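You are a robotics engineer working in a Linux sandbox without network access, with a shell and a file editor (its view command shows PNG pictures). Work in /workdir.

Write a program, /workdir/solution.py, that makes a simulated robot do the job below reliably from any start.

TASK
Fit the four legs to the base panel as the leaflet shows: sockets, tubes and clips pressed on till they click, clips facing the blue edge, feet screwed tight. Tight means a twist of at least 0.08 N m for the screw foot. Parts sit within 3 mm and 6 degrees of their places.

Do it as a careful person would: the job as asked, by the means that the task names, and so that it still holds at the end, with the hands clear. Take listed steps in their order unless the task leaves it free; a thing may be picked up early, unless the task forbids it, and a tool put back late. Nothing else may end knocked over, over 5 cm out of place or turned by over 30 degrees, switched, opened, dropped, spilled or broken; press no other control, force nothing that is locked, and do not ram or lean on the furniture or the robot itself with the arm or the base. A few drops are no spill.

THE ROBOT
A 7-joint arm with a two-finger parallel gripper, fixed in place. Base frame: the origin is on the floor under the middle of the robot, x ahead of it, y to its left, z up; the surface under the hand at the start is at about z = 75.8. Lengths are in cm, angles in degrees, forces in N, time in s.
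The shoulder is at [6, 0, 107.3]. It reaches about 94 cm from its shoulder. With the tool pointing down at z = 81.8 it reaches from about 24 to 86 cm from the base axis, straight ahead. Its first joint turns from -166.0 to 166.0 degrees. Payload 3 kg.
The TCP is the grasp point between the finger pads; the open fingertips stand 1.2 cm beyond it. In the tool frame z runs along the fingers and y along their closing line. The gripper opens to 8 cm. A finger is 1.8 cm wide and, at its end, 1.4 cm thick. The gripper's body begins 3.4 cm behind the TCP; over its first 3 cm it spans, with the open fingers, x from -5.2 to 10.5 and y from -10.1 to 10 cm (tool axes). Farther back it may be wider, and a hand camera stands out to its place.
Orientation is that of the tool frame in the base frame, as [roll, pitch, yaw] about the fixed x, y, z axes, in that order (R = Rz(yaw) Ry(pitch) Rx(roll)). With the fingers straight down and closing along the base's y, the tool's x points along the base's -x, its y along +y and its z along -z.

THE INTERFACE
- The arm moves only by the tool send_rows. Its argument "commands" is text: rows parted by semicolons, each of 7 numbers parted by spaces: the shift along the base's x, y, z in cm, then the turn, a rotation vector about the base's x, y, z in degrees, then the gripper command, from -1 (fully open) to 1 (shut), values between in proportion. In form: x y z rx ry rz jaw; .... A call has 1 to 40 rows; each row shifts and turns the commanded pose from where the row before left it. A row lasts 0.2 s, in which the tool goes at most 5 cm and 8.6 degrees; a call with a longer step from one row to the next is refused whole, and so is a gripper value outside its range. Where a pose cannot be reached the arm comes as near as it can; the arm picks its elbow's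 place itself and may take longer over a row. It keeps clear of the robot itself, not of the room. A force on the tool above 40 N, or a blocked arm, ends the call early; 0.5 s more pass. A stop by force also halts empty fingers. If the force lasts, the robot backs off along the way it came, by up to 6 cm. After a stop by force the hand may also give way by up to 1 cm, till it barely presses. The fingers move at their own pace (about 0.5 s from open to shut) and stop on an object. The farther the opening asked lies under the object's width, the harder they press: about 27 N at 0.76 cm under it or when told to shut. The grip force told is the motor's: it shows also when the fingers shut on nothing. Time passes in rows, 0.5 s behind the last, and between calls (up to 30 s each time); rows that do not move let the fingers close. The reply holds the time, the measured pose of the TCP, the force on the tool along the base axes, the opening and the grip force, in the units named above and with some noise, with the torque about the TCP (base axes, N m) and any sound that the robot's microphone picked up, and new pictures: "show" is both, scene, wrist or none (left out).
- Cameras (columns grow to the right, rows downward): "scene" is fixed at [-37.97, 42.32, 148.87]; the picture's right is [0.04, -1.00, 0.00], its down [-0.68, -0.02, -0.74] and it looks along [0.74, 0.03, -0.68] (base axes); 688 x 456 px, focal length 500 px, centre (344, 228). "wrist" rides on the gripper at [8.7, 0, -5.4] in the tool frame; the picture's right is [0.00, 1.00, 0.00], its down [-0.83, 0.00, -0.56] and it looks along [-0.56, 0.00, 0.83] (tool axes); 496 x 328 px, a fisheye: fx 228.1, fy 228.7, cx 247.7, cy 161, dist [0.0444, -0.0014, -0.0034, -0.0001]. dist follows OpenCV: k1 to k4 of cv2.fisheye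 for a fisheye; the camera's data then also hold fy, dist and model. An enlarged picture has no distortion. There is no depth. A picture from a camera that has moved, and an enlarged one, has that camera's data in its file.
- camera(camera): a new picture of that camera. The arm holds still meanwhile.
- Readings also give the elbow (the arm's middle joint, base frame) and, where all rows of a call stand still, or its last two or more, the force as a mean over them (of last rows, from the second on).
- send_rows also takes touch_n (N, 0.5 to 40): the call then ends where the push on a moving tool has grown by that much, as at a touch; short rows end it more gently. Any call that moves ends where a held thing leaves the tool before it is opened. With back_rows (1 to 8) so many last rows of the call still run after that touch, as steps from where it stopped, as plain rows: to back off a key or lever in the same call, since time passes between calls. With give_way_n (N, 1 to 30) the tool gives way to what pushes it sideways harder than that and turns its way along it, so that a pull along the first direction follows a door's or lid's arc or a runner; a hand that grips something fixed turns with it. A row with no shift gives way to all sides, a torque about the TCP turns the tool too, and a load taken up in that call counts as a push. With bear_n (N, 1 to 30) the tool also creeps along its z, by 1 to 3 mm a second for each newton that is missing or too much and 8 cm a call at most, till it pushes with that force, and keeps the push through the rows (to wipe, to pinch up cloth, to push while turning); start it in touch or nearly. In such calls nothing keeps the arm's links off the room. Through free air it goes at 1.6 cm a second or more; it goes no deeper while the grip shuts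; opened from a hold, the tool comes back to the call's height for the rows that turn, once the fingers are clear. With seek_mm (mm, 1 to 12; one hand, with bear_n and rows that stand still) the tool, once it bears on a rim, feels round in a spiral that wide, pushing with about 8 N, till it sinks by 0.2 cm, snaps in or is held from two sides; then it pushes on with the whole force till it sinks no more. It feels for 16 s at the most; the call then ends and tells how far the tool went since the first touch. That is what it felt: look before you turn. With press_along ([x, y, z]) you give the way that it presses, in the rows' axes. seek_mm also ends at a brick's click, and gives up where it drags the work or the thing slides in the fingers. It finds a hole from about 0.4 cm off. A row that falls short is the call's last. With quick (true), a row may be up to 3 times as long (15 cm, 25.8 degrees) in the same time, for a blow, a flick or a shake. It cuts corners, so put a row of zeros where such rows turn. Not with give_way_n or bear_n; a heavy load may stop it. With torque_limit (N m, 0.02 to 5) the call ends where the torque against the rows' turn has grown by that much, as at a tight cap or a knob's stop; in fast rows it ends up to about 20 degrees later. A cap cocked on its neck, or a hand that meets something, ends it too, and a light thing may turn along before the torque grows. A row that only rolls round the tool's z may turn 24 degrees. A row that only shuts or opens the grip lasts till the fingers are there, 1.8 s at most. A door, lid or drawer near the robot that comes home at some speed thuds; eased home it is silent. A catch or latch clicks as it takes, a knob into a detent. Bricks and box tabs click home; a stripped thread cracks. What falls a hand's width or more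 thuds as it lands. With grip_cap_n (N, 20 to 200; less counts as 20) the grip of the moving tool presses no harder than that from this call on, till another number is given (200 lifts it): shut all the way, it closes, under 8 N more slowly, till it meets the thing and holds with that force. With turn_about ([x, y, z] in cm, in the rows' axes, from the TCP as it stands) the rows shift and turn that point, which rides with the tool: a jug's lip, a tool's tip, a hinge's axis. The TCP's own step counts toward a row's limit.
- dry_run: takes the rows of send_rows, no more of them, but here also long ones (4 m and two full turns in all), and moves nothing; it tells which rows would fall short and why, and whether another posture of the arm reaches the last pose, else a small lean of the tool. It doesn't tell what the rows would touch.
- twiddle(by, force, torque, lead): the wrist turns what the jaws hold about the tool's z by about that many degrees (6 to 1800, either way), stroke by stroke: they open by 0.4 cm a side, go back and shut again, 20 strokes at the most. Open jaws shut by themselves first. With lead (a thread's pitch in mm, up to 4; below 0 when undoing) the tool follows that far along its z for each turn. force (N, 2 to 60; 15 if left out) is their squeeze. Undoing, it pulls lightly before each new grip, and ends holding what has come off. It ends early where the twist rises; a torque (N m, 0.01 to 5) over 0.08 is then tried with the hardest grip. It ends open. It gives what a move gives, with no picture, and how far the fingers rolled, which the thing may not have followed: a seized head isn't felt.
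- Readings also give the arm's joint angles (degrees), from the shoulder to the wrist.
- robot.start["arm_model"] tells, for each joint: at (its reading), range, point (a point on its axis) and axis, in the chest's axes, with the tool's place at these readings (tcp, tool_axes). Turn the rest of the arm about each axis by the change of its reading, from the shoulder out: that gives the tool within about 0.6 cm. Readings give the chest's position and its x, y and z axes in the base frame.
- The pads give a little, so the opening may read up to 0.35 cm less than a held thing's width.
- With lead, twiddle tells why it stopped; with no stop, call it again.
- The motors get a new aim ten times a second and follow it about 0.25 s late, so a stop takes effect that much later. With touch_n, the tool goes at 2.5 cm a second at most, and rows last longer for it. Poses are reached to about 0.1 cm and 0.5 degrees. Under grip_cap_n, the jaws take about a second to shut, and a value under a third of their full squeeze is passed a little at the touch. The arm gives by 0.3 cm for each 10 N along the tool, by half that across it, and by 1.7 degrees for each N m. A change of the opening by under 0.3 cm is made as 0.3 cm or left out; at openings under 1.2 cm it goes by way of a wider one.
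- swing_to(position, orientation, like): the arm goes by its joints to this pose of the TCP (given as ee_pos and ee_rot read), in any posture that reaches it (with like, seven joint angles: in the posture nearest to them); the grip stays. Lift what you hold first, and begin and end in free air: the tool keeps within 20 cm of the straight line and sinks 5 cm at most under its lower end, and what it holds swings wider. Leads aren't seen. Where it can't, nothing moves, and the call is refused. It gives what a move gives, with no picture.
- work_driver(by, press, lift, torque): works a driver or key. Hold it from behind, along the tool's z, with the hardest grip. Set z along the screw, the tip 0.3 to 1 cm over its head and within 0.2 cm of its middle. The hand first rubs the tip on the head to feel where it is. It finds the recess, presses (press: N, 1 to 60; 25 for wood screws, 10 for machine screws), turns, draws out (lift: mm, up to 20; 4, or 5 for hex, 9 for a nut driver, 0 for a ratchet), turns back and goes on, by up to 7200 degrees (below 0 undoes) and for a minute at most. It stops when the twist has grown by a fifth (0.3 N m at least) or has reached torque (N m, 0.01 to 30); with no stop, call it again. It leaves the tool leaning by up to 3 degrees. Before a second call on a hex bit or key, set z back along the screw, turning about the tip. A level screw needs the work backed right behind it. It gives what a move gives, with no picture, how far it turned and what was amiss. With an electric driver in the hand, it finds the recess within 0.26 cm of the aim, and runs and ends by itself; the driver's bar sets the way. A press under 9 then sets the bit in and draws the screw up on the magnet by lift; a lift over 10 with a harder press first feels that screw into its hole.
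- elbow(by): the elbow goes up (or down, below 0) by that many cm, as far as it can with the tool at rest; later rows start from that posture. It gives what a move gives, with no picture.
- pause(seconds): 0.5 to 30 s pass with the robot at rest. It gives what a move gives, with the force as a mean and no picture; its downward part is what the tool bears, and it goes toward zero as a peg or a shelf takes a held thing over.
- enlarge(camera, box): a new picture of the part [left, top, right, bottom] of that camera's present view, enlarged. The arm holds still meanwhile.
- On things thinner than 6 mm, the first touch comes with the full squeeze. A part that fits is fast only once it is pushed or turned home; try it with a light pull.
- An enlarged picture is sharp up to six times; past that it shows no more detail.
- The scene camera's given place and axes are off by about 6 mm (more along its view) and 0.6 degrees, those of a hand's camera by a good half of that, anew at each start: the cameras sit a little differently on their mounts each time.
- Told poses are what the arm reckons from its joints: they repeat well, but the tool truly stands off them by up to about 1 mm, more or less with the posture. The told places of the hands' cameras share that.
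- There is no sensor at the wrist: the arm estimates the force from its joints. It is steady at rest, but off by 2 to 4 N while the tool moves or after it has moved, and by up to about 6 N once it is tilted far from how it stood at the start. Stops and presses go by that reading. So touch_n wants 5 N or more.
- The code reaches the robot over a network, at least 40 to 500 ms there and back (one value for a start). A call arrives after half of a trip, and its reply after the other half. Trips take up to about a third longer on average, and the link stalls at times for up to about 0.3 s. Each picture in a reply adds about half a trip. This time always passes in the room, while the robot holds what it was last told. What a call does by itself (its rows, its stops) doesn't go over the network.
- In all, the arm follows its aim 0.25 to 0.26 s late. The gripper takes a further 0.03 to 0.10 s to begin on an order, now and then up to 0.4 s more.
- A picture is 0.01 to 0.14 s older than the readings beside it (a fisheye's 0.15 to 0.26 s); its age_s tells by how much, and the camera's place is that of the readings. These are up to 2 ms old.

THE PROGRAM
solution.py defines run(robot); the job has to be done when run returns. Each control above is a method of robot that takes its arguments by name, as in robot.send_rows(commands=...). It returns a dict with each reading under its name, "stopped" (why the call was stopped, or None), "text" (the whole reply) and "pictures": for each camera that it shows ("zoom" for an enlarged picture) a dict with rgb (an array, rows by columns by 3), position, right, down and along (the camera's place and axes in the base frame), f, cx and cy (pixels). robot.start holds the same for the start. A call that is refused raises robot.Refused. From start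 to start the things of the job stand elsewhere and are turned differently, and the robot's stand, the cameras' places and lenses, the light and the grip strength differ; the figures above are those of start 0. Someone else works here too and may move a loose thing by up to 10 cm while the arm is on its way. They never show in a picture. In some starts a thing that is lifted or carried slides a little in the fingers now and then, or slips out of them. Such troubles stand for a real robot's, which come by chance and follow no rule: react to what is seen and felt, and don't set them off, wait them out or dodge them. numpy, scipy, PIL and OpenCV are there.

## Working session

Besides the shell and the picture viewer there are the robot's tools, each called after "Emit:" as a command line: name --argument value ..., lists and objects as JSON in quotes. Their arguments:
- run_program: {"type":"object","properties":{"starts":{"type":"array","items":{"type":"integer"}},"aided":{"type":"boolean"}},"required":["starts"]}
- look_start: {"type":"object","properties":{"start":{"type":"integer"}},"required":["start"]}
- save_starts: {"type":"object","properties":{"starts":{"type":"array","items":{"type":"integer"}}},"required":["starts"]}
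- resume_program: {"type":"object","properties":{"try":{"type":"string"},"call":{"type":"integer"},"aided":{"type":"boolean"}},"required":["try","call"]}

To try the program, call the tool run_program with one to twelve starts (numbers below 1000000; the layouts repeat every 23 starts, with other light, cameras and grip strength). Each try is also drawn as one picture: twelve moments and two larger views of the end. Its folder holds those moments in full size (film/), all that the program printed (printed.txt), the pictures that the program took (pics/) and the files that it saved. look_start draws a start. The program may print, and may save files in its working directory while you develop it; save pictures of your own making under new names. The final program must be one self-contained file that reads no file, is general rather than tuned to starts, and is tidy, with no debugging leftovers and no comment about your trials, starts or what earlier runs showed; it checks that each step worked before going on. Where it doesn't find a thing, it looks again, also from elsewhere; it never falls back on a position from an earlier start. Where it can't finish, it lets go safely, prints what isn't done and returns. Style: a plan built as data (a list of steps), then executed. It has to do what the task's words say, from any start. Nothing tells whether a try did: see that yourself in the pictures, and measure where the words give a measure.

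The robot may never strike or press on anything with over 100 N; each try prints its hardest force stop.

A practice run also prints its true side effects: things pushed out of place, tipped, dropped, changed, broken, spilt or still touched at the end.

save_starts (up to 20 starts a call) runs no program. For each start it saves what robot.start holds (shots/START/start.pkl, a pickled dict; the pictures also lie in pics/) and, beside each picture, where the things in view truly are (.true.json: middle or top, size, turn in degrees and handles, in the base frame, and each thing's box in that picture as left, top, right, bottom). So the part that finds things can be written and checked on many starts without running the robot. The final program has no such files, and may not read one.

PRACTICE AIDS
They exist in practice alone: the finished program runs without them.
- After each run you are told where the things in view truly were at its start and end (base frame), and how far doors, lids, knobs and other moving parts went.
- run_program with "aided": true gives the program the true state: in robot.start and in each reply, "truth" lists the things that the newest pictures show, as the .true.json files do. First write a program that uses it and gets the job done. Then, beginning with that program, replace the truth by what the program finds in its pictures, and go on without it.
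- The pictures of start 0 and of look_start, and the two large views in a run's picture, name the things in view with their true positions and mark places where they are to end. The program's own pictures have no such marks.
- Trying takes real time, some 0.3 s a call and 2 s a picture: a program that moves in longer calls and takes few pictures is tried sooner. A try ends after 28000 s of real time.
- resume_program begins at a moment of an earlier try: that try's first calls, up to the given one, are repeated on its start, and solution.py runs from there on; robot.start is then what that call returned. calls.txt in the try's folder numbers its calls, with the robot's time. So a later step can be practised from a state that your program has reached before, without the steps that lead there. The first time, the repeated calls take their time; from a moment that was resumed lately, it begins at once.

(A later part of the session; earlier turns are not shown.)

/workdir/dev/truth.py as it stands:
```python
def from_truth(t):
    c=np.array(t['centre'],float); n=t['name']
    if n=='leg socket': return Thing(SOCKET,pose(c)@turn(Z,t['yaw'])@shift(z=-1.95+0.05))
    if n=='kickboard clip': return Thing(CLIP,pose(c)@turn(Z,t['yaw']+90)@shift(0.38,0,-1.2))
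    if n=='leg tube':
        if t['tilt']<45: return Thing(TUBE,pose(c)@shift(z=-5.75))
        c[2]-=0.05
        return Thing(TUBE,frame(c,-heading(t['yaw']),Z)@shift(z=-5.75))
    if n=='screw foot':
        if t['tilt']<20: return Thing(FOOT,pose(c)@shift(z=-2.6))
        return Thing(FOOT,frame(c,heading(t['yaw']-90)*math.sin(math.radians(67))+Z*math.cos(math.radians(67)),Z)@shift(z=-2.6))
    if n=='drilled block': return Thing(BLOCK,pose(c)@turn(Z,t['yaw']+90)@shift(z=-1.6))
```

```bash
cd /workdir; sed -n 1,290p src/70_job.py
```

```text
# ---------------------------------------------------------------- the job

@dataclass(frozen=True)
class Seat:
    """Where a kind of part ends: heights are those of its base."""
    home: float     # over the panel's top
    rise: float     # over home, where it is clear of its host
    entered: float  # over home, where it has found its way in
    host: Shape


SEATS = {SOCKET: Seat(-1.05, 2.2, 0.8, HOLES), TUBE: Seat(0.55, 3.5, 0.85, SOCKET),
         CLIP: Seat(2.9, 10.3, 0.85, TUBE), FOOT: Seat(9.3, 3.8, 1.4, TUBE)}
FRAMING = {SOCKET: 5.5, TUBE: 8.0, CLIP: 5.5, FOOT: 5.5}
FIRMLY_HELD, LOOSELY_HELD = (0.3, 0.08, 0.3, 0.8, 1.2, 1.5), (0.5, 0.1, 0.5, 1.5, 5.0, 5.0)
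SLIDES = ([(x, z, 0) for z in (0, 0.6, 1.2, 1.8, -0.6) for x in (0, -0.6, -1.2, 0.6, 1.2) if x or z]
          + [(0, 0, angle) for angle in both_ways((4, 12, 20, 32))])
BORE_CONTRAST = 0.27
LEANING = 0.27
TIGHT = 0.15
THREAD_PITCH, THREAD_LENGTH = 3.0, 0.9   # mm; cm

# Views in the panel's frame: x, y, distance, radius, slant, and heading of the camera.
PANEL_VIEWS = [(-3, 0, 34, 22, 0, 0), (-5, 10, 25, 14, 0, 120), (-5, -10, 25, 14, 0, 240), (0, 0, 32, 22, 25, 180)]
WIDE_SURVEY = [(-10, y) for y in (-46, -23, 0, 23, 46)] + [(16, y) for y in (44, 22, 0, -22, -44)]
CLOSE_SURVEY = [(x, side * y) for x, side in ((-14, 1), (4, -1), (22, 1)) for y in range(-54, 55, 18)]
UNKNOWN = Shape("unknown", [Solid((20, -45, -2), (55, 50, 32)), Solid((-21, -65, -2), (35, 65, 11))])


def bore_contrast(tube, z, view, others):
    """How much darker the middle of a tube's end is than its rim; None if the view does not tell."""
    points = apply(tube.pose, [[radius * heading(way) + z * Z for way in range(0, 360, 10)]
                               for radius in (0.7, 0.9, 1.22, 1.33)])
    seen = (view.shows(points) & ~hidden(points.reshape(-1, 3), view.eye, others).reshape(4, -1)).all(0)
    if seen.mean() < 0.6 or angle_between(view.eye - points[0, 0], tube.pose[:3, 2] * (1 if z else -1)) > 66:
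        return None
    light = sample(view.log_rgb.mean(-1), view.project(points))[:, seen]
    return float(np.percentile(light[2:].mean(0) - light[:2].mean(0), 70))


def turned_over(tube_pose):
    return tube_pose @ shift(z=TUBE_LENGTH) @ turn(Y, 180)


def aligned(goal, part):
    """Of the poses that are as good as the goal, the one nearest to a part's present pose."""
    if part.shape is CLIP and part.pose[:3, 2] @ goal[:3, 2] < 0:
        return goal @ CLIP_FLIP
    relative = inverse(goal) @ part.pose
    spin = bearing([relative[0, 0] + relative[1, 1], relative[1, 0] - relative[0, 1]])
    return goal @ turn(Z, {SOCKET: 90 * round(spin / 90), CLIP: 0}.get(part.shape, spin))


class Job:
    def __init__(self, robot):
        self.arm = Arm(robot)
        self.planner = Planner(self.arm.chain)
        self.bench, self.panel_views = None, []
        self.legs = [{} for _ in LEG_PLACES]
        self.last_place = None

    # ------------------------------------------------------------ looking

    def find_panel(self):
        arm = self.arm
        panel, score = guess_panel(View(arm.robot.camera(camera="scene")["pictures"]["scene"]))
        views = []
        for x, y, distance, radius, slant, way in PANEL_VIEWS if score > 0.6 else ():
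            point = apply(panel, (x, y, 0))
            view = arm.look(point, radius, eyes_over(point, distance, (0, 12, 25), slant),
                            [Thing(UNKNOWN, panel), Thing(WALLS, panel)], bearing(panel[:3, 0]) + way)
            if view and not views:
                panel, holes = match_holes(view, panel)
                view = view if holes >= 8 else None
            views += [view] if view else []
        if len(views) >= 3:
            mount, panel, residual, used = calibrate(views, panel)
            if used >= 3 and residual < 1.2:
                arm.mount, arm.table = mount, Thing(OVER_TABLE, panel)
                self.bench, self.panel_views = Bench(panel), views
                return
        arm.swing(arm.joints + [30, -10, 0, 0, 0, 0, 0])
        raise Trouble("the panel is not to be seen")

    def sweep(self, places, distance, things):
        points = [apply(self.bench.panel.pose, (x, y, 0)) for x, y in places]
        views = [self.arm.look(point, distance * 2 / 3, eyes_over(point, distance), things) for point in points]
        return [view for view in views if view]

    def survey(self):
        bench = self.bench
        things = bench.things + [Thing(UNKNOWN, bench.panel.pose)]
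        views = self.panel_views + self.sweep(WIDE_SURVEY, 36, things)
        self.arm.mount, panel, _, _ = calibrate(views, bench.panel.pose)
        self.bench = bench = Bench(panel)
        bench.take_stock(views)
        if any(bench.missing(shape) for shape in COUNTS) or not bench.all_of(LEAFLET):
            bench.take_stock(views + self.sweep(CLOSE_SURVEY, 28, things))
        if not bench.all_of(LEAFLET):
            bench.things.append(Thing(Shape("unknown", UNKNOWN.solids[:1]), panel, fitted=True))

    def look_around(self, point):
        """Brings the surroundings of a point up to date, and searches on while something is missing."""
        bench, point = self.bench, np.append(point[:2], PANEL_Z)
        sides = bearing(point - self.arm.chain.shoulder) + np.array([[110, 140, 80], [-110, -140, -80]])
        views = [self.arm.look(point, 19, eyes_over(point, 30, (0, 15, 30), 15, ways), bench.things) for ways in sides]
        views = [view for view in views if view]
        bench.take_stock(views)
        if any(bench.missing(shape) for shape in SEATS):
            bench.take_stock(views + self.sweep(WIDE_SURVEY, 36, bench.things))

    def find_mouth(self, tube):
        """Looks at a tube's ends and turns its frame so that the open one is on top."""
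        others = self.bench.besides(tube)
        contrasts, used = {0.0: [], TUBE_LENGTH: []}, []
        ends = sorted(contrasts, key=lambda z: np.linalg.norm(apply(tube.pose, z * Z) - self.arm.chain.shoulder))
        self.last_place = tube.middle
        for slant, z in itertools.product((50, 35), ends):
            point, outward = apply(tube.pose, z * Z), tube.pose[:3, 2] * (1 if z else -1)
            face = apply(tube.pose, rim(1.3, z)[:, :3]) + 0.4 * outward
            eyes = [(eye, cost + (angle_between(eye - point, outward) / 35) ** 2) for distance in (17, 24)
                    for eye, cost in eyes_over(point, distance, (0, 20, 35, 50, 65), slant, range(0, 360, 15))
                    if angle_between(eye - point, outward) < 62 and hidden(face, eye, others).mean() < 0.2
                    and all(angle_between(eye - point, earlier - point) > 15 for earlier in used)]
            view = self.arm.look(point, 7, eyes, self.bench.things)
            if view is None:
                continue
            used.append(view.eye)
            self.see_again(tube, view)
            contrast = bore_contrast(tube, z, view, others)
            contrasts[z] += [] if contrast is None else [contrast]
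            if max(contrasts[z], default=0) > BORE_CONTRAST + 0.08 or sum(map(len, contrasts.values())) >= 3:
                break
        if not any(contrasts.values()):
            raise Trouble("the tube's ends are not to be seen")
        if max(contrasts[0.0], default=BORE_CONTRAST) > max(contrasts[TUBE_LENGTH], default=BORE_CONTRAST):
            tube.pose = turned_over(tube.pose)
        tube.ends_known = True

    def see_again(self, part, view):
        """Refines a part's pose from a close view."""
        others = self.bench.besides(part)
        again = fit(part, [view], others, (0.5, 0.5, 0.05, 0.4, 0.4, 8), spreads=(0.4, 0.2, 0.1, 0.05))
        if again.score < CONVINCING or np.linalg.norm(again.middle - part.middle) > 1.2:
            raise Trouble(f"the {part.shape.name} is not where it was")
        part.pose = again.pose

    def see_load(self, view):
        """Measures how the held part sits in the hand, where it may have slid."""
        arm = self.arm

        def fitted(x, z, angle):
            guess = replace(arm.load, pose=arm.pose @ shift(x, 0, z) @ turn(Y, angle) @ arm.load.pose)
            freedom = LOOSELY_HELD if angle else FIRMLY_HELD
            return fit(guess, [view], (), freedom, arm.pose, (0.4, 0.25, 0.15, 0.08, 0.04))

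        def merit(thing):
            return thing.score - 0.06 - 0.003 * np.linalg.norm(difference(best.pose, thing.pose)[1])

        best = fitted(0, 0, 0)
        if best.score < 0.75:
            slid = max((fitted(*slide) for slide in SLIDES), key=merit)
            best = slid if merit(slid) > best.score else best
        if best.score < 0.3:
            raise Trouble("the part is not to be made out in the hand")
        arm.load.pose = inverse(arm.pose) @ best.pose
        return best

    # ------------------------------------------------------------ taking and setting down

    def take(self, plan):
        """Grips a part after a last look at it."""
        arm, part = self.arm, plan.part
        self.last_place = part.middle
        self.planner.tried.append(plan.tool)
        arm.open_to(plan.opening)
        arm.come_to(plan.joints, between(plan.tool, plan.path[0], 3), self.bench.things)
        planned = part.pose
        self.see_again(part, arm.picture(part.middle, FRAMING[part.shape]))
        path = part.pose @ inverse(planned) @ np.array(plan.path)
        arm.settle_at(path[0], 0.1)
        for tool in path[1:]:
            if not arm.feel_along(tool, 0.5 if len(path) == 2 else 0.3):
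                raise Trouble("something is in the fingers' way")
        arm.settle_at(path[-1], 0.1)
        arm.close_on(plan.grip.width)
        arm.load = replace(part, pose=inverse(plan.grip.pose))
        self.bench.things.remove(part)

    def lift(self, height):
        if not self.arm.glide(moved(self.arm.pose, height * Z), pace=0.8):
            raise Trouble(f"the part did not come up: {self.arm.reply['stopped']}")

    def carry_over(self, goals, rise, costs=0.0):
        """Brings the held part over one of the goals; gives the plan for setting it down."""
        arm, turns = self.arm, SYMMETRIES[self.arm.load.shape]
        costs = np.repeat(np.broadcast_to(costs, len(goals)), len(turns))
        goals = [replace(goal, pose=goal.pose @ turned) for goal in goals for turned in turns]
        grip = Grip(inverse(arm.load.pose), arm.load_width)
        plans = self.planner.plans(goals, [grip], self.bench.things, rise, costs, limit=2 * TOO_DEAR)
        for plan in itertools.islice(plans, 6):
            above = arm.chain.follow(plan.joints, between(plan.tool, moved(plan.tool, rise * Z), 4))
            if above is not None and arm.travel(above[-1], self.bench.things):
                self.planner.tried.append(plan.tool)
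                arm.settle_at(moved(plan.tool, rise * Z), 0.15)
                return plan
        raise Trouble("there is no way to set the part down")

    def let_go(self, opening):
        """Opens the fingers; gives the part, now on the bench again."""
        arm = self.arm
        part, arm.load = replace(arm.load, pose=arm.pose @ arm.load.pose), None
        self.bench.things.append(part)
        self.last_place = part.middle
        arm.release(opening)
        return part

    def withdraw(self):
        """Takes the open hand back along its axis, or upward if that way is barred."""
        arm, start = self.arm, self.arm.pose
        if not arm.glide(start @ shift(z=-APPROACH), pace=1.0):
            arm.glide(start, pace=1.0)
            self.lift(2 * APPROACH)

    def set_down(self, stages, costs=0.0):
        arm = self.arm
        plan = self.carry_over(stages, LIFT, costs)
        held = self.see_load(arm.picture(apply(arm.pose, arm.load.middle), 6.5))
        tool = aligned(plan.part.pose, held) @ inverse(arm.load.pose)
        arm.settle_at(moved(tool, 1.0 * Z), 0.15)
        arm.feel_along(tool, 0.25)
        part = self.let_go(plan.opening)
        self.withdraw()
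        return part

    def stages(self, part, spare_panel=False):
        """Free places to rest a part on, in all its ways of resting, with their costs."""
        bench = self.bench
        others = [thing for thing in bench.besides(part) if thing.shape is not WALLS]
        table = Grid(bench.panel.pose, (-13, 26), (-56, 57), 2).points(TABLE_Z + 1).reshape(-1, 3)
        room = np.minimum.reduce([thing.distance(table) for thing in others])
        reach = np.linalg.norm((table - self.arm.chain.shoulder)[:, :2], axis=1)
        dear = 0.4 * np.maximum(11 - room, 0) + ((reach - 60) / 12) ** 2 + np.linalg.norm(table - part.middle, axis=1) / 60
        spots = [] if spare_panel else [(apply(bench.panel.pose, (x, 0, 0)), 0.0) for x in (4, -4)]
        for index in np.argsort(dear):
            if len(spots) < 7 and room[index] > 4 and all(np.linalg.norm(table[index] - spot) > 8 for spot, _ in spots):
                spots.append((table[index] - Z, dear[index]))
        stages, costs = [], []
        for (spot, cost), (poses, oddness) in itertools.product(spots, rests(part.shape)):
            if part.shape is TUBE and poses[0, 2, 2] > 0.5:
                continue
            for way in range(0, 360, 20) if len(poses) > 1 else [0]:
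                stage = replace(part, pose=moved(turn(Z, way) @ poses[0], spot))
                points = apply(stage.pose, part.shape.skin)
                if gap_to(others, points[points[:, 2] > spot[2] + 0.9], enough=1) > 0.8:
                    stages.append(stage)
                    costs.append(cost + 40 * oddness + 2 * (abs(stage.pose[2, 2] - part.pose[2, 2]) > 0.3))
        return stages, np.array(costs)

    def is_pinned(self, part, things):
        """Whether lifting a part would upset another."""
        loose = [thing for thing in things if thing is not part and thing.shape in SEATS and not thing.fitted]
        points = apply(part.pose, part.shape.skin)
        return gap_to(loose, np.array([points + height * Z for height in (1, 2, 3)])) < min(gap_to(loose, points), 0.2) - 0.1

    def move(self, way):
        self.take(way.pick)
        self.lift(LIFT)
        part = self.set_down([way.release])
        part.pose = way.stage.pose @ inverse(way.release.pose) @ part.pose

    def way_aside(self, part, point):
        """How to move a part well away from a point, or None."""
        stages, costs = self.stages(part, spare_panel=True)
        near = np.array([np.linalg.norm(stage.middle - point) < 16 for stage in stages])
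        return self.planner.staging(part, GRIPS[part.shape], stages, costs + 20 * near, self.bench.things)

    def way_to_grips(self, part, finals):
        """The first of one or two moves after which a final grip can take a part, or None."""
        planner, things = self.planner, self.bench.things
        stages, costs = self.stages(part)
        return planner.staging(part, finals, stages, costs, things) or planner.staging(
            part, planner.feeding_grips(finals, stages, costs, self.bench.besides(part)), stages, costs, things)

    def prepare(self, part, finals):
        """Makes a part easier to take: sets it down elsewhere, or moves a neighbour out of the way."""
        things = self.bench.things
        way = not self.is_pinned(part, things) and self.way_to_grips(part, finals)
        for other in sorted(self.loose(*SEATS), key=lambda other: np.linalg.norm(other.middle - part.middle))[1:4]:
            rest = self.bench.besides(other)
```

```bash
cd /workdir; sed -n 290,545p src/70_job.py; cat dev/dbg.py dev/drop.py dev/lib.py dev/mk
```

```text
            rest = self.bench.besides(other)
            if not way and np.linalg.norm(other.middle - part.middle) < 18 and not self.is_pinned(part, rest) and next(
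                    self.planner.picks(part, GRIPS[part.shape], rest), None):
                way = self.way_aside(other, part.middle)
        if way:
            self.move(way)
        return bool(way)

    def loose(self, *shapes):
        return [thing for thing in self.bench.things if thing.shape in shapes and not thing.fitted]

    def lying_on(self, goal):
        """The loose parts that are in the way of a part going to its goal."""
        rise = SEATS[goal.shape].rise
        column = np.array([apply(goal.pose, goal.shape.skin) + height * Z for height in (0, rise / 2, rise)])
        return [part for part in self.loose(*SEATS) if gap_to([part], column) < 1.2]

    def fetch(self, goal, rise):
        """Takes a part in a grip with which it can be brought to a goal."""
        bench, shape = self.bench, goal.shape
        if not self.loose(shape):
            bench.take_stock(self.sweep(CLOSE_SURVEY, 28, bench.things))
        for _ in range(8):
            in_the_way = self.lying_on(goal)
            strays = [part for part in in_the_way if part.shape is not shape or part is not in_the_way[0]]
            if strays and (way := self.way_aside(strays[0], goal.middle)):
                self.move(way)
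                continue
            finals = self.planner.fitting_grips(goal, [thing for thing in bench.things if thing not in in_the_way], rise)
            parts = [part for part in in_the_way if part.shape is shape] or sorted(self.loose(shape), key=lambda part: (
                part.failures, shape is TUBE and not part.ends_known, np.linalg.norm(part.middle - goal.middle)))
            if not parts:
                raise Trouble(f"no {shape.name} is to be seen")
            plans = []
            for part in parts:
                if shape is TUBE and not part.ends_known and not plans:
                    self.find_mouth(part)
                if (shape is not TUBE or part.ends_known) and not self.is_pinned(part, bench.things):
                    plans += itertools.islice(self.planner.picks(part, finals, bench.things), 1)
            if plans:
                plan = min(plans, key=lambda plan: plan.cost + 3 * plan.part.failures)
                plan.part.failures += 1
                self.take(plan)
                return self.lift(max(LIFT, rise * (plan.part in in_the_way)))
            if not any(self.prepare(part, finals) for part in parts):
                break
        raise Trouble(f"no {shape.name} can be gripped")

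    # ------------------------------------------------------------ fitting

    def seat_of(self, shape, leg):
        return Thing(shape, self.bench.panel.pose @ pose(LEG_PLACES[leg] + SEATS[shape].home * Z))

    def aim(self, goal, host):
        """Looks at the held part and at its host; gives the tool's pose for home."""
        arm, target = self.arm, goal.pose
        middle = apply(arm.pose, arm.load.middle)
        view = arm.picture(middle if goal.shape is TUBE else middle - 1.2 * Z, FRAMING[goal.shape])
        held = self.see_load(view)
        if goal.shape is TUBE and held.failures < 3 and (bore_contrast(held, TUBE_LENGTH, view, []) or 1) < BORE_CONTRAST:
            arm.load.pose = turned_over(arm.load.pose)
            raise Trouble("the tube's mouth is not on top")
        mouth = apply(host.pose, host.shape.middle + host.shape.bounds.half[2] * Z)
        if view.shows(mouth):
            seen = fit(host, [view], [held], (0.12, 0.12, 0.02, 0.2, 0.2, 0.3), pose(mouth), (0.2, 0.1, 0.05))
            if seen.score > 0.3:
                target = moved(target, (apply(seen.pose @ inverse(host.pose), mouth) - mouth) * [1, 1, 0])
        return aligned(target, held) @ inverse(arm.load.pose)

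    def insert(self, goal, host):
        """Lowers the held part into its seat and, but for a foot, presses it till it clicks."""
        arm, seat = self.arm, SEATS[goal.shape]
        for count in range(3):
            home = self.aim(goal, host)
            hand = Body(arm.chain, arm.opening + 0.6)
            if hand.hand_gap(self.bench.things, between(home, moved(home, seat.rise * Z))) < -0.25:
                raise Trouble(f"the {goal.shape.name} has slid too far in the fingers")
            arm.settle_at(moved(home, (seat.rise - 0.6) * Z))
            arm.sounds.clear()
            unloaded = arm.force[2]
            arm.feel_along(moved(home, (seat.entered - 0.4) * Z), 0.3)
            if count and arm.pose[2, 3] - home[2, 3] > seat.entered:
                arm.seek()
                arm.feel_along(moved(arm.pose, (home[2, 3] + seat.entered - 0.4 - arm.pose[2, 3]) * Z), 0.3)
            if arm.pose[2, 3] - home[2, 3] < seat.entered and (
                    goal.shape is FOOT or arm.press(home[2, 3] - 0.7, unloaded, 30)):
                return
            self.lift(home[2, 3] + seat.rise - arm.pose[2, 3])
        raise Trouble(f"the {goal.shape.name} does not go home")

    def confirm(self, part):
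        """Gives a seated part as it is seen, if need be from elsewhere; None if it is not there."""
        view = self.arm.picture(part.middle, FRAMING[part.shape])
        for turned in (0, 120, 240):
            if turned:
                eyes = eyes_over(part.middle, 22, (15, 30, 45), 30, bearing(view.eye - part.middle) + np.arange(60, 181, 30))
                view = self.arm.look(part.middle, FRAMING[part.shape], eyes, self.bench.things) or view
            seen = fit(part, [view], self.bench.besides(part), (0.2, 0.2, 0.1, 1.5, 1.5, 8))
            turned_by = np.linalg.norm(difference(part.pose, aligned(seen.pose, part))[1])
            if seen.score > CONVINCING and np.linalg.norm(seen.middle - part.middle) < 0.45 and turned_by < 4.5:
                return seen
        return None

    def straighten(self, part, seen):
        """If a seated part is seen to lean, takes hold of it and presses it down once more."""
        arm, top = self.arm, part.shape.middle + part.shape.bounds.half[2] * Z
        if np.linalg.norm((apply(seen.pose, top) - apply(part.pose, top))[:2]) < LEANING:
            return
        grips = [grip for grip in GRIPS[part.shape] if grip.for_fitting]
        if plan := next(self.planner.plans([part], grips, self.bench.things), None):
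            arm.open_to(plan.opening)
            arm.come_to(plan.joints, between(plan.tool, plan.path[0], 3), self.bench.things)
            if arm.feel_along(plan.tool):
                arm.close_on(plan.grip.width)
                arm.sounds.clear()
                arm.press(plan.tool[2, 3] - 0.5, arm.force[2], 22)
                arm.release(plan.opening)
            self.withdraw()

    def give_up(self, part, leg):
        """Counts a part as loose again."""
        part.fitted = False
        del self.legs[leg][part.shape]
        raise Trouble(f"the {part.shape.name} is not in its seat")

    def fit_part(self, shape, leg):
        goal, seat, parts = self.seat_of(shape, leg), SEATS[shape], self.legs[leg]
        if shape not in parts:
            self.fetch(goal, seat.rise)
            plan = self.carry_over([goal], seat.rise)
            self.insert(goal, parts.get(seat.host) or Thing(HOLES, self.bench.panel.pose @ pose(LEG_PLACES[leg])))
            part = parts[shape] = self.let_go(plan.opening)
            part.pose, part.fitted = aligned(goal.pose, part), True
            if shape is FOOT:
                part.pose = moved(part.pose, THREAD_LENGTH * Z)
            self.withdraw()
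        seen = self.confirm(parts[shape]) or self.give_up(parts[shape], leg)
        if shape is TUBE:
            self.straighten(parts[shape], seen)

    def screw_tight(self, leg):
        if FOOT not in self.legs[leg]:
            self.fit_part(FOOT, leg)
        arm, foot, goal = self.arm, self.legs[leg][FOOT], self.seat_of(FOOT, leg)
        upright = [grip for grip in GRIPS[FOOT] if grip.kind == (0, 0)]
        plans = list(itertools.islice(self.planner.plans([foot], upright, self.bench.things), 12))
        if not plans:
            raise Trouble("the foot is out of reach")
        plan = min(plans, key=lambda plan: plan.cost + abs(plan.joints[6] - arm.joints[6]) / 90 + (plan.joints[6] / 90) ** 2)
        arm.open_to(7.0)
        arm.come_to(plan.joints, between(plan.tool, plan.path[0], 3), self.bench.things)
        seen = self.confirm(foot) or self.give_up(foot, leg)
        tool = moved(plan.tool, seen.middle - foot.middle)
        arm.come_to(plan.joints, between(tool, tool @ shift(z=-APPROACH), 3), self.bench.things)
        if not arm.feel_along(tool):
            raise Trouble("something is in the fingers' way")
        arm.settle_at(tool)
        tight = any("rose to the torque" in arm.call("twiddle", by=720, force=15, torque=TIGHT, lead=THREAD_PITCH)["text"]
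                    for _ in range(4))
        foot.pose = moved(foot.pose, max(arm.pose[2, 3] - tool[2, 3], goal.middle[2] - foot.middle[2]) * Z)
        arm.open_to(7.0)
        self.withdraw()
        seen = self.confirm(foot)
        if not (tight and seen and seen.middle[2] - goal.middle[2] < 0.25):
            raise Trouble("the foot did not come down tight")
        self.straighten(foot, seen)

    # ------------------------------------------------------------ after trouble

    def free_hand(self):
        arm = self.arm
        if arm.load:
            self.lift(2.0)
            self.set_down(*self.stages(replace(arm.load, pose=arm.pose @ arm.load.pose)))
        elif self.last_place is not None:
            if arm.opening < 0.5:
                self.last_place = arm.pose[:3, 3]
            if arm.body().gap(self.bench.things, arm.joints) < 1.5:
                arm.open_to(max(arm.opening + 1.0, 4 * (1 - arm.jaw)))
                self.withdraw()
        arm.open_to(8)

    def recover(self):
        """Frees the hand and looks at the place where it last worked."""
        self.free_hand()
        if self.last_place is not None:
            self.look_around(self.last_place)

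    def park(self):
        point = apply(self.bench.panel.pose, (-3, 0, 0))
        self.arm.open_to(8)
        if not self.arm.look(point, 26, eyes_over(point, 42), self.bench.things):
            self.lift(2 * APPROACH)

    def stand_down(self):
        """Leaves the work undone, with nothing in the hand."""
        arm = self.arm
        with suppress(*SETBACKS):
            self.free_hand()
        with suppress(*SETBACKS):
            if arm.load:
                arm.feel_along(moved(arm.pose, (TABLE_Z - arm.pose[2, 3]) * Z))
                self.let_go(arm.opening + 1.5)
                self.withdraw()
            if self.bench:
                self.park()


# ---------------------------------------------------------------- the plan

@dataclass(frozen=True)
class Step:
    name: str
    action: Callable
    arguments: tuple = ()
    tries: int = 8


LEG_NAMES = ("rear left", "rear right", "front left", "front right")
FRONT_LEGS = (2, 3)


def build_plan():
    steps = [Step("find the panel", Job.find_panel), Step("survey the table", Job.survey)]
    for shape, legs in ((SOCKET, range(4)), (TUBE, range(4)), (CLIP, FRONT_LEGS)):
        steps += [Step(f"press on the {LEG_NAMES[leg]} {shape.name}", Job.fit_part, (shape, leg)) for leg in legs]
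    for leg in range(4):
        steps += [Step(f"put in the {LEG_NAMES[leg]} foot", Job.fit_part, (FOOT, leg)),
                  Step(f"screw the {LEG_NAMES[leg]} foot tight", Job.screw_tight, (leg,))]
    return steps + [Step("take the hand away", Job.park)]


def carry_out(job, step):
    job.planner.tried.clear()
    for count in range(step.tries):
        try:
            if count:
                job.recover()
            step.action(job, *step.arguments)
            return True
        except SETBACKS as trouble:
            print(f"{step.name}: {trouble}")
    return False


def run(robot):
    job, steps = Job(robot), build_plan()
    for index, step in enumerate(steps):
        if not carry_out(job, step):
            job.stand_down()
            print("Not done:", "; ".join(step.name for step in steps[index:]))
            return
    print("All four legs are fitted.")
# ---- development aids
import pickle, time, builtins, traceback
np.set_printoptions(precision=2, suppress=True, linewidth=200)
_log=open('log.txt','w'); _t0=time.time(); _S=dict(n=0,truth=None)
def log(*a): builtins.print(*[('%.2f'%x if isinstance(x,float) else x) for x in a],file=_log,flush=True)
def print(*a):
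    builtins.print(*a); log('!!',*a)
    import sys
    if sys.exc_info()[0] and not issubclass(sys.exc_info()[0],Trouble): log('!! EXC',traceback.format_exc())
_call=Arm.call
def _c(self,name,**a):
    _S['n']+=1
    try: return _call(self,name,**a)
    finally:
        r=self.reply
        extra=[t.split('; the commanded')[0] for t in r['text'].split('\n') if not t.startswith(('clock','ee_','force:','ft_','gripper_w','grip_f','joint a','elbow','chest','joints allow','mean f','stops so','truth'))]
        log('   ',_S['n'],name[:5],r['clock'],r['ee_pos'],r['ee_rot'],'F',self.force.round(1).tolist(),'w',r['gripper_width'],'q',self.joints.round().astype(int).tolist() if name=='swing_to' else '',('dq %.1f'%np.abs(self.joints-a['like']).max()) if 'like' in a else '',{k:v for k,v in a.items() if k not in('commands','like','position','orientation')} or '','|'.join(extra)[:400])
Arm.call=_c
_pic=Arm.picture
def _p(self,point,radius):
    rob=self.robot
    class Spy:
        start=rob.start
        def enlarge(s,**k):
            r=rob.enlarge(**k); _S['truth']=r.get('truth'); return r
    self.robot=Spy()
    try: v=_pic(self,point,radius)
    finally: self.robot=rob
    _S['n']+=1; v.n=_S['n']; job=_S.get('job')
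    pickle.dump(dict(rgb=v.rgb,told=v.told,f=v.focal,c=v.centre,tool=v.tool,opening=v.opening,mount=self.mount,point=point,truth=_S['truth'],load=self.load and (self.load.shape.name,self.load.pose),things=job and job.bench and [(t.shape.name,t.pose,t.fitted) for t in job.bench.things]),open('v%04d.pkl'%v.n,'wb'))
    log('   ',v.n,'picture',np.round(point,1),radius)
    return v
Arm.picture=_p
def _tr(t):
    l=[x for x in _S['truth'] or [] if t.shape.name in x['name']]
    if not l: return ''
    x=min(l,key=lambda x:np.linalg.norm(x['centre']-t.middle)); return 'TRUE-est %s yaw %s tilt %s'%(np.array(x['centre'])-t.middle,x['yaw'],x['tilt'])
def _d(a,b):
    m=inverse(a)@b; return '%s %s'%(m[:3,3],np.degrees(Rotation.from_matrix(m[:3,:3]).as_rotvec()).round(1))
def _wrap(name,before=None,after=None):
    f=getattr(Job,name)
    def g(self,*a,**k):
        _S['job']=self; keep=before(self,*a) if before else None
        r=f(self,*a,**k)
        if after: after(self,r,keep,*a)
        return r
    setattr(Job,name,g)
def _stock(s): log('stock',[s.bench.missing(x) for x in COUNTS],' '.join('%s%.2f'%(t.shape.name[0],t.score) for t in s.bench.things if not t.fitted),'T',time.time()-_t0)
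_wrap('fit_part',lambda s,shape,leg:log('==',shape.name,leg,'T',time.time()-_t0))
_wrap('screw_tight',lambda s,leg:log('== screw',leg))
_wrap('survey',after=lambda s,r,k:(log('mount',s.arm.mount[:3,3]),_stock(s)))
_wrap('look_around',after=lambda s,r,k,p:_stock(s))
_wrap('straighten',lambda s,p,seen:_S['n'],lambda s,r,k,p,seen:k!=_S['n'] and log('STRAIGHTENED'))
_wrap('recover',lambda s:log('recover'))
_wrap('take',lambda s,p:log('take',p.part.shape.name,p.part.middle,p.grip.kind,'cost',float(p.cost),'open',float(p.opening),'path',len(p.path)),lambda s,r,k,p:log('took w',s.arm.opening))
_wrap('set_down',lambda s,st,*a:log('set_down',st[0].middle,len(st)))
_wrap('see_again',lambda s,p,v:p.middle,lambda s,r,k,p,v:log('see_again',v.n,p.middle-k,'score',float(match(p,[v],s.bench.besides(p))),_tr(p)))
_wrap('see_load',lambda s,v:s.arm.load.pose,lambda s,r,k,v:log('see_load',v.n,'score',float(r.score),'tcp moved',_d(np.eye(4),s.arm.load.pose@inverse(k)),_tr(r)))
_wrap('aim',after=lambda s,r,k,g,h:log('aim offset',((r@s.arm.load.pose)[:3,3]-g.pose[:3,3])[:2]))
_wrap('confirm',after=lambda s,r,k,p:log('confirm',_S['n'],*(('score',float(r.score),'off',r.middle-p.middle,_d(aligned(p.pose,r),r.pose).split('] ')[1]) if r else ('FAILED',)),_tr(p).replace('est','goal')))
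_route=Router.route
def _r(self,a,b,m,n):
    r=_route(self,a,b,m,n)
    if n: log('route',m,None if r is None else len(r))
    return r
Router.route=_r
_bc=bore_contrast
def bore_contrast(t,z,v,o):
    r=_bc(t,z,v,o); log('bore',v.n,z,r); return r
_run=run
def run(robot):
    try: _run(robot)
    except Exception: log(traceback.format_exc()); raise
    finally:
        import resource; log('END T',time.time()-_t0,'calls',_S['n'],'cpu',time.process_time(),'MB',resource.getrusage(0).ru_maxrss//1024)
# practice only: lets go of parts in mid-air to exercise the recovery
_rng=np.random.default_rng(int(abs(time.time())*1000)%100000); _swing=Arm.swing; _D=dict(last=-99,count={})
def _sw(self,joints):
    _swing(self,joints)
    if self.load and _S['n']-_D['last']>70 and _D['count'].get(self.load.shape.name,0)<(1 if self.load.shape is TUBE else 2) and _rng.random()<0.45:
        job=_S['job']; part=replace(self.load,pose=self.pose@self.load.pose); u,v,_=apply(inverse(job.bench.panel.pose),part.middle)
        if u>-12 and abs(v)<52 and part.base>77:
            _D['last']=_S['n']; _D['count'][part.shape.name]=_D['count'].get(part.shape.name,0)+1
            log('DROP',part.shape.name,part.middle,'uv %.0f %.0f'%(u,v)); self.load=None
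            self.open_to(min(8,self.opening+2.5)); self.rest(3); self.open_to(0); raise Trouble('practice drop')
Arm.swing=_sw
import glob, pickle, json, sys, time, os
exec(''.join(open(f).read()+'\n\n' for f in sorted(glob.glob('/workdir/src/*.py'))))
np.set_printoptions(precision=2, suppress=True, linewidth=200)
exec(open('/workdir/dev/truth.py').read())
def start_of(n): return pickle.load(open(f'/workdir/shots/{n}/start.pkl','rb'))
def truth_of(n):
    out=[]
    for c in ('scene','wrist'):
        d=json.load(open(f'/workdir/shots/{n}/pics/000_{c}.true.json'))
        for t in (d if isinstance(d,list) else d.get('things',d)):
            if not any(o['name']==t['name'] and np.linalg.norm(np.subtract(o['centre'],t['centre']))<0.5 for o in out): out.append(t)
    return out
def load_view(f,mount=None):
    d=pickle.load(open(f,'rb')); t=d['told']
    v=View(dict(rgb=d['rgb'],position=t[:3,3],right=t[:3,0],down=t[:3,1],along=t[:3,2],f=d['f'],cx=d['c'][0]+0.3,cy=d['c'][1]+0.3),d['mount'] if mount is None else mount,d['tool'],d['opening'])
    v.point=d['point']; v.name=f; return v
def survey_of(n,run='011'):
    d=f'/workdir/runs/{run}_start{n}'; cal=pickle.load(open(d+'/cal.pkl','rb'))
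    return cal,[load_view(f,cal['mount']) for f in sorted(glob.glob(d+'/v*.pkl'))]
def draw(view,things,others=(),k=1,gamma=0.7,mask=True,crop=None):
    im=(255*(view.rgb/255.)**gamma).astype(np.uint8); im=cv2.resize(im,None,fx=k,fy=k,interpolation=cv2.INTER_CUBIC)
    if mask:
        cs,_=cv2.findContours(np.isinf(view.hand_depth).astype(np.uint8),cv2.RETR_LIST,cv2.CHAIN_APPROX_NONE); cv2.drawContours(im,[(c*k).astype(int) for c in cs],-1,(0,120,255),1)
    for t in things:
        tr=Trace(t,view,[o for o in others if o is not t],0.15)
        if len(tr.points):
            for p,s,c in zip((view.project(tr.points)+.5)*k-.5,tr.support(),tr.contour):
                cv2.circle(im,tuple(int(x) for x in np.round(p*8)),10,((0,255,0) if c else (0,255,255)) if s>0.4 else ((255,0,0) if c else (255,0,255)),-1,cv2.LINE_AA,3)
    if crop is not None:
        c=view.project(crop[0])*k; h=int(crop[1]*view.focal/view.depth(crop[0])*k); im=cv2.getRectSubPix(im,(2*h,2*h),(float(c[0]),float(c[1])))
    return im
def sheet(ims,cols,size,out='/tmp/m.png',labels=None):
    o=[]
    for i,a in enumerate(ims):
        s=size/max(a.shape[:2]); a=cv2.resize(a,None,fx=s,fy=s,interpolation=cv2.INTER_AREA if s<1 else cv2.INTER_LINEAR)
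        b=np.zeros((size,size,3),np.uint8); a=a[:size,:size]; b[:a.shape[0],:a.shape[1]]=a
        if labels: cv2.putText(b,str(labels[i]),(4,14),0,0.45,(255,255,0),1,cv2.LINE_AA)
        o.append(b)
    while len(o)%cols: o.append(o[0]*0)
    cv2.imwrite(out,np.vstack([np.hstack(o[i:i+cols]) for i in range(0,len(o),cols)])[...,::-1])
SH={s.name:s for s in (SOCKET,TUBE,CLIP,FOOT,BLOCK,PANEL,WALLS,LEAFLET)}
def layout_of(n): return [Thing(SH[a],p,fitted=a in('panel','walls')) for a,p in pickle.load(open(f'/workdir/dev/layout{n}.pkl','rb'))]
def topmap(things,shoulder,k=5,extra=()):
    P=things[0].pose; im=np.full((95*k,134*k,3),200,np.uint8)
    px=lambda p:(lambda q:np.stack([(67-q[...,1])*k,(60-q[...,0])*k],-1))(apply(inverse(P),p))
    col=dict(socket=(90,90,90),tube=(0,0,0),clip=(255,255,255),foot=(0,0,120),block=(200,140,60),panel=(220,160,80),leaflet=(150,200,150))
    cv2.rectangle(im,(2*k,6*k),(132*k,81*k),(0,0,0),1)
    for t in things:
        if t.shape is WALLS: continue
        for p in px(apply(t.pose,t.shape.skin)): cv2.circle(im,tuple(int(x) for x in p),1,col[t.shape.name],-1)
    for r in (80,85,90): cv2.circle(im,tuple(int(x) for x in px(shoulder)),r*k,(255,0,0),1)
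    for pts,c in extra:
        for p in px(pts): cv2.circle(im,tuple(int(x) for x in p),1,c,-1)
    return im
SH['holes']=HOLES
def things_at(f):
    d=pickle.load(open(f,'rb')); return [Thing(SH[a],p,fitted=k) for a,p,k in d['things'] if a in SH]
def P6(p,r): return pose(p,Rotation.from_euler('xyz',r,degrees=True).as_matrix())
def held_at(f):
    d=pickle.load(open(f,'rb')); return Thing(SH[d['load'][0]],d['tool']@d['load'][1])
def dd(a,b):
    m=inverse(a)@b; return np.append(m[:3,3],np.degrees(Rotation.from_matrix(m[:3,:3]).as_rotvec()))
#!/bin/bash
cd /workdir; for f in src/*.py; do cat $f; echo; echo; done | python -c "
import sys,re
s=re.sub(r'\n{4,}','\n\n\n',sys.stdin.read()).rstrip()+'\n'
open('solution.py','w').write(s)"
if [ "$1" != clean ]; then cat dev/dbg.py "$@" >> solution.py; fi; python -c "import ast;ast.parse(open('/workdir/solution.py').read())"
```

```bash
cd /workdir; grep -n -E '^(!!|==|DROP|take|stock|recover|set_down|route)' runs/022_start35/log.txt | tail -70 | cut -c1-220
```

```text
590:set_down [38.12 45.21 77.01] 1
592:DROP clip [51.66 53.65 84.72] uv 20 -4
596:!! press on the front right clip: practice drop
597:recover
605:stock [0, 0, 0, 0, 0] l0.91 b0.85 b0.80 f0.84 f0.84 f0.83 f0.83 c0.80 T 861.57
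606:== clip 3 T 861.57
607:take clip [51.63 53.61 75.19] (0, 0, 0) cost 1.19 open 6.08 path 2
619:set_down [38.12 45.21 77.01] 1
631:take clip [38.09 45.2  77.06] (270, 50, 0.7) cost 3.71 open 6.77 path 2
666:== foot 0 T 934.49
667:take foot [74.4   7.59 76.57] (0, 0) cost 0.00 open 7.30 path 2
694:== screw 0
710:== foot 1 T 1031.43
711:take foot [-9.44 66.86 76.65] (0, 0) cost 0.00 open 7.30 path 2
725:DROP foot [23.57 51.54 98.36] uv -2 15
729:!! put in the rear right foot: practice drop
730:recover
738:stock [0, 0, 0, 0, 0] l0.91 b0.85 b0.80 f0.84 f0.83 f0.78 T 1059.11
739:== foot 1 T 1059.11
740:take foot [ 0.62 78.63 76.57] (0, 0) cost 0.10 open 7.30 path 2
769:== screw 1
785:== foot 2 T 1157.56
786:take foot [58.03  3.42 76.57] (0, 0) cost 0.73 open 7.30 path 2
812:== screw 2
830:== foot 3 T 1265.48
831:take foot [18.11 59.1  76.56] ('stem', -120) cost 2.21 open 4.00 path 2
844:set_down [38.87 45.84 78.59] 1
846:DROP foot [30.27 68.98 88.29] uv 15 22
850:!! put in the front right foot: practice drop
851:recover
859:stock [0, 0, 0, 0, 0] l0.91 b0.85 b0.80 f0.79 T 1291.78
860:== foot 3 T 1291.78
861:take foot [32.1  82.19 76.54] ('stem', -120) cost 3.48 open 4.00 path 2
874:set_down [38.87 45.84 78.59] 1
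880:!! put in the front right foot: the part slipped out of the fingers
881:recover
890:stock [0, 0, 0, 0, 0] l0.91 b0.85 b0.80 f0.79 T 1324.49
891:== foot 3 T 1324.49
892:take foot [43.12 49.31 78.35] ('stem', 130) cost 4.53 open 4.00 path 2
894:route 1.60 2
907:set_down [66.9  -2.56 76.36] 1
908:route 1.60 7
924:take foot [67.2  -2.07 75.93] (-15, 0) cost 1.61 open 7.30 path 2
940:!! put in the front right foot: the part slipped out of the fingers
941:recover
949:stock [0, 0, 0, 0, 0] l0.91 b0.85 b0.80 f0.80 T 1390.19
950:== foot 3 T 1390.19
951:take foot [56.59 20.81 76.55] ('stem', -120) cost 3.89 open 4.00 path 2
964:set_down [66.97 -1.18 76.79] 1
966:!! put in the front right foot: the part slipped out of the fingers
967:recover
976:stock [0, 0, 0, 0, 0] l0.91 b0.85 b0.80 f0.79 T 1414.16
977:== foot 3 T 1414.16
978:take foot [57.18 20.99 76.54] ('stem', 150) cost 2.22 open 4.00 path 2
991:set_down [33.21 40.18 78.59] 1
1005:take foot [32.41 39.57 77.74] (-15, 0) cost 0.98 open 7.30 path 2
1015:!! put in the front right foot: the foot is not where it was
1016:recover
1057:stock [0, 0, 0, 1, 0] l0.91 b0.85 b0.80 T 1499.72
1058:== foot 3 T 1499.72
1123:!! put in the front right foot: no foot is to be seen
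1124:recover
1164:stock [0, 0, 0, 1, 0] l0.91 b0.85 b0.80 T 1598.59
1165:== foot 3 T 1598.59
1230:!! put in the front right foot: no foot is to be seen
1231:recover
1271:stock [0, 0, 0, 1, 0] l0.91 b0.85 b0.80 T 1689.48
1272:== foot 3 T 1689.48
1337:!! put in the front right foot: no foot is to be seen
1345:!! Not done: put in the front right foot; screw the front right foot tight; take the hand away
```

```bash
cd /workdir; grep -n -E '^(!!|==|DROP|take|stock|recover|set_down|route)' runs/022_start37/log.txt | tail -40 | cut -c1-220; cat dev/t_job.py
```

```text
260:stock [0, 0, 0, 0, 0] l0.91 b0.86 b0.86 t0.91 f0.88 f0.87 t0.86 t0.83 f0.83 f0.81 c0.80 c0.80 t0.60 T 388.79
261:== tube 0 T 388.79
279:take tube [32.23 71.67 75.61] (7.0, 90, 0) cost 2.75 open 5.10 path 2
315:== tube 1 T 446.68
327:take tube [72.23 14.07 75.57] (9.2, 90, 0) cost 2.21 open 5.10 path 2
366:== tube 2 T 496.23
373:take tube [93.15  0.05 75.57] (10.9, -65, 0.6) cost 3.84 open 5.10 path 2
385:set_down [46.63 25.47 77.36] 1
399:take tube [46.58 25.4  77.4 ] (9.2, 90, 0) cost 1.73 open 5.10 path 2
433:== tube 3 T 661.04
434:!! press on the front right tube: no tube can be gripped
435:recover
443:stock [0, 0, 0, 0, 0] l0.91 b0.86 b0.86 f0.88 f0.87 f0.83 f0.81 c0.80 c0.80 t0.60 T 737.08
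444:== tube 3 T 737.08
445:!! press on the front right tube: no tube can be gripped
446:recover
454:stock [0, 0, 0, 0, 0] l0.91 b0.86 b0.86 f0.88 f0.87 f0.83 f0.81 c0.80 c0.80 t0.60 T 816.52
455:== tube 3 T 816.52
456:!! press on the front right tube: no tube can be gripped
457:recover
465:stock [0, 0, 0, 0, 0] l0.91 b0.86 b0.86 f0.88 f0.87 f0.83 f0.81 c0.80 c0.80 t0.60 T 893.38
466:== tube 3 T 893.38
467:!! press on the front right tube: no tube can be gripped
468:recover
476:stock [0, 0, 0, 0, 0] l0.91 b0.86 b0.86 f0.88 f0.87 f0.83 f0.81 c0.80 c0.80 t0.60 T 959.30
477:== tube 3 T 959.30
478:!! press on the front right tube: no tube can be gripped
479:recover
487:stock [0, 0, 0, 0, 0] l0.91 b0.86 b0.86 f0.88 f0.87 f0.83 f0.81 c0.80 c0.80 t0.60 T 1018.22
488:== tube 3 T 1018.22
489:!! press on the front right tube: no tube can be gripped
490:recover
498:stock [0, 0, 0, 0, 0] l0.91 b0.86 b0.86 f0.88 f0.87 f0.83 f0.81 c0.80 c0.80 t0.60 T 1083.89
499:== tube 3 T 1083.89
500:!! press on the front right tube: no tube can be gripped
501:recover
509:stock [0, 0, 0, 0, 0] l0.91 b0.86 b0.86 f0.88 f0.87 f0.83 f0.81 c0.80 c0.80 t0.60 T 1146.86
510:== tube 3 T 1146.86
511:!! press on the front right tube: no tube can be gripped
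517:!! Not done: press on the front right tube; press on the front left clip; press on the front right clip; put in the rear left foot; screw the rear left foot tight; put in the rear right foot; screw the rear right foo
# whole job on a kinematic stand-in; usage: t_job.py mode case.. (case = layout + 100*seed); modes: plain, moved, random
exec(open('/workdir/dev/lib.py').read())
import builtins, traceback
V=os.environ.get('V')
class Fake:
    class Refused(Exception): pass
    def __init__(s,n):
        s.start=start_of(n); s.chain=Chain(s.start); s.q=np.array(s.start['joint angles'],float); s.cmd=s.chain.tool_at(s.q)[0]; s.w=8.; s.hold=0; s.job=None; s.worst=(9,''); s.calls=0; s.short=0
    def reply(s,text=''):
        T=s.chain.tool_at(s.q)[0]; s.calls+=1
        return {'ee_pos':T[:3,3],'ee_rot':roll_pitch_yaw(T),'joint angles':s.q,'gripper_width':s.w,'force':[0,0,0],'text':text,'stopped':None}
    def watch(s,q,tag):
        if s.job.bench and not s.job.shoving:
            g=Body(s.chain,s.w).gap(s.job.bench.things,q,1.0)
            if g<s.worst[0]: s.worst=(round(float(g),2),tag+' '+s.job.now)
    def send_rows(s,commands,**k):
        for r in commands.split(';'):
            v=np.array(r.split(),float)
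            if np.linalg.norm(v[:3])>5 or np.linalg.norm(v[3:6])>8.6: raise s.Refused('long row')
            s.w=max(4*(1-v[6]),s.hold if s.w>=s.hold-1e-6 else 0)
            if v[:6].any():
                s.cmd=moved(s.cmd,v[:3]); s.cmd[:3,:3]=Rotation.from_rotvec(np.radians(v[3:6])).as_matrix()@s.cmd[:3,:3]
                q,met=s.chain.solve(s.cmd[None],s.q,14,relax=False); s.q=q[0]
                if not met[0]: s.short+=1; s.cmd=s.chain.tool_at(s.q)[0]
                s.watch(s.q,'rows')
        return s.reply()
    def swing_to(s,position,orientation,like):
        for q in np.linspace(s.q,like,6)[1:]: s.watch(q,'swing')
        s.q=np.array(like); s.cmd=s.chain.tool_at(s.q)[0]; return s.reply()
    def twiddle(s,**k):
        s.send_rows('0 0 -0.9 0 0 0 -0.7'); return s.reply('rose to the torque')
class FV:
    def __init__(s,arm): s.eye=(arm.pose@CAMERA)[:3,3]
    def shows(s,p): return False
Arm.picture=lambda s,p,r:FV(s)
def _press(s,lowest,unl,h): s.glide(moved(s.pose,(lowest+0.7-s.pose[2,3])*Z)); return True
Arm.press=_press
Job.see_again=lambda s,p,v:None
def _sl(s,v):
    arm=s.arm
    if MODE!='plain' and rng.random()<0.06: arm.load.pose=shift(rng.normal()*.3,0,abs(rng.normal())*.5)@turn(Y,rng.normal()*8)@arm.load.pose; s.notes.append('slid')
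    return replace(arm.load,pose=arm.pose@arm.load.pose)
Job.see_load=_sl
Job.confirm=lambda s,p:p
Bench.take_stock=lambda s,v:None
def bore_contrast(t,z,v,o):
    if t.ends_known: return 0.6
    if not hasattr(t,'mouth'): t.mouth=TUBE_LENGTH if rng.random()<(.5 if abs(t.pose[2,2])<.5 or MODE!='plain' else 1) else 0.0
    return 0.6 if z==t.mouth else 0.0
_take=Job.take
def take(s,p):
    s.arm.robot.hold=p.grip.width-0.04; s.shoving=len(p.path)>2; s.takes+=1
    if V: builtins.print('  take',p.part.shape.name,p.part.middle,p.grip.kind,round(p.cost,1))
    _take(s,p); s.shoving=False
Job.take=take
_route=Router.route
def route(s,a,b,m,n):
    t=time.time(); r=_route(s,a,b,m,n); RT.append((m,r is not None,time.time()-t))
    if r is None and m==ROUTE_TIERS[-1][0]: pickle.dump((a,b,[(t.shape.name,t.pose) for t in s.things],s.body.load and (s.body.load.shape.name,s.body.load.pose),job.arm.opening),open('/tmp/noroute_%s_%d.pkl'%(MODE,case),'wb'))
    return r
Router.route=route
def scatter(things,part,radius,shoulder):
    others=[t for t in things if t is not part and t.shape is not WALLS]
    for _ in range(3000):
        ways=rests(part.shape); w=ways[rng.choice({SOCKET:[0,0,0,0,1,2],TUBE:[1,1,1,0],CLIP:[0,0,0,1,2,3],FOOT:[0,0,2,1]}[part.shape])][0][0]
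        if radius<20 and part.base<74.3: new=moved(pose(part.middle)@turn(Z,rng.uniform(-30,30))@pose(-part.middle)@part.pose,heading(rng.uniform(0,360))*rng.uniform(3,radius))
        else: new=moved(turn(Z,rng.uniform(0,360))@w,np.append((part.middle+heading(rng.uniform(0,360))*rng.uniform(3,radius))[:2],TABLE_Z))
        t=replace(part,pose=new); u,v,_=apply(inverse(things[0].pose),t.middle); r=np.hypot(*(t.middle-shoulder)[:2])
        if -17<u<40 and abs(v)<60 and 33<r<(89 if radius<20 else 85) and gap_to(others,apply(new,t.shape.skin))>1.0: part.pose=new; return
MODE=sys.argv[1]
for case in map(int,sys.argv[2:]):
    n=case%100; rng=np.random.default_rng(case); RT=[]; t0=time.time()
    rob=Fake(n); job=rob.job=Job(rob); job.shoving=False; job.now=''; job.notes=[]; job.takes=0; job.arm.note(rob.reply())
    things=layout_of(n); b=Bench(things[0].pose); b.things+=things[2:]; job.arm.table=Thing(OVER_TABLE,things[0].pose)
    job.bench=b; job.sweep(WIDE_SURVEY[-1:],36,b.things); rob.worst=(9,"")
    loose=job.loose(*SEATS)
    for i in rng.permutation(len(loose))[:dict(plain=0,moved=4,random=14)[MODE]]: scatter(b.things,loose[i],10 if MODE=='moved' else 80,job.arm.chain.shoulder)
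    print=lambda *a:(job.notes.append(' '.join(map(str,a)).replace('press on the ','')),V and builtins.print(*a))
    ok=True
    try:
        for step in build_plan()[2:]:
            job.now=step.name
            if V: builtins.print(step.name,round(time.time()-t0))
            if not carry_out(job,step):
                ok=False; pickle.dump([(t.shape.name,t.pose,t.fitted) for t in b.things],open('/tmp/fail_%s_%d.pkl'%(MODE,case),'wb')); job.stand_down(); break
    except Exception: ok=False; job.notes.append(traceback.format_exc())
    builtins.print(MODE,case,'ok' if ok else 'FAIL','%ds'%(time.time()-t0),'takes',job.takes,'calls',rob.calls,'short',rob.short,'tiers',[sum(r[0]==m and r[1] for r in RT) for m,_,_ in ROUTE_TIERS],'noroute',sum(r[0]==ROUTE_TIERS[-1][0] and not r[1] for r in RT),'rt %ds'%sum(r[2] for r in RT),'gap',rob.worst if rob.worst[0]<0.05 else '',job.notes or '',flush=True)
```

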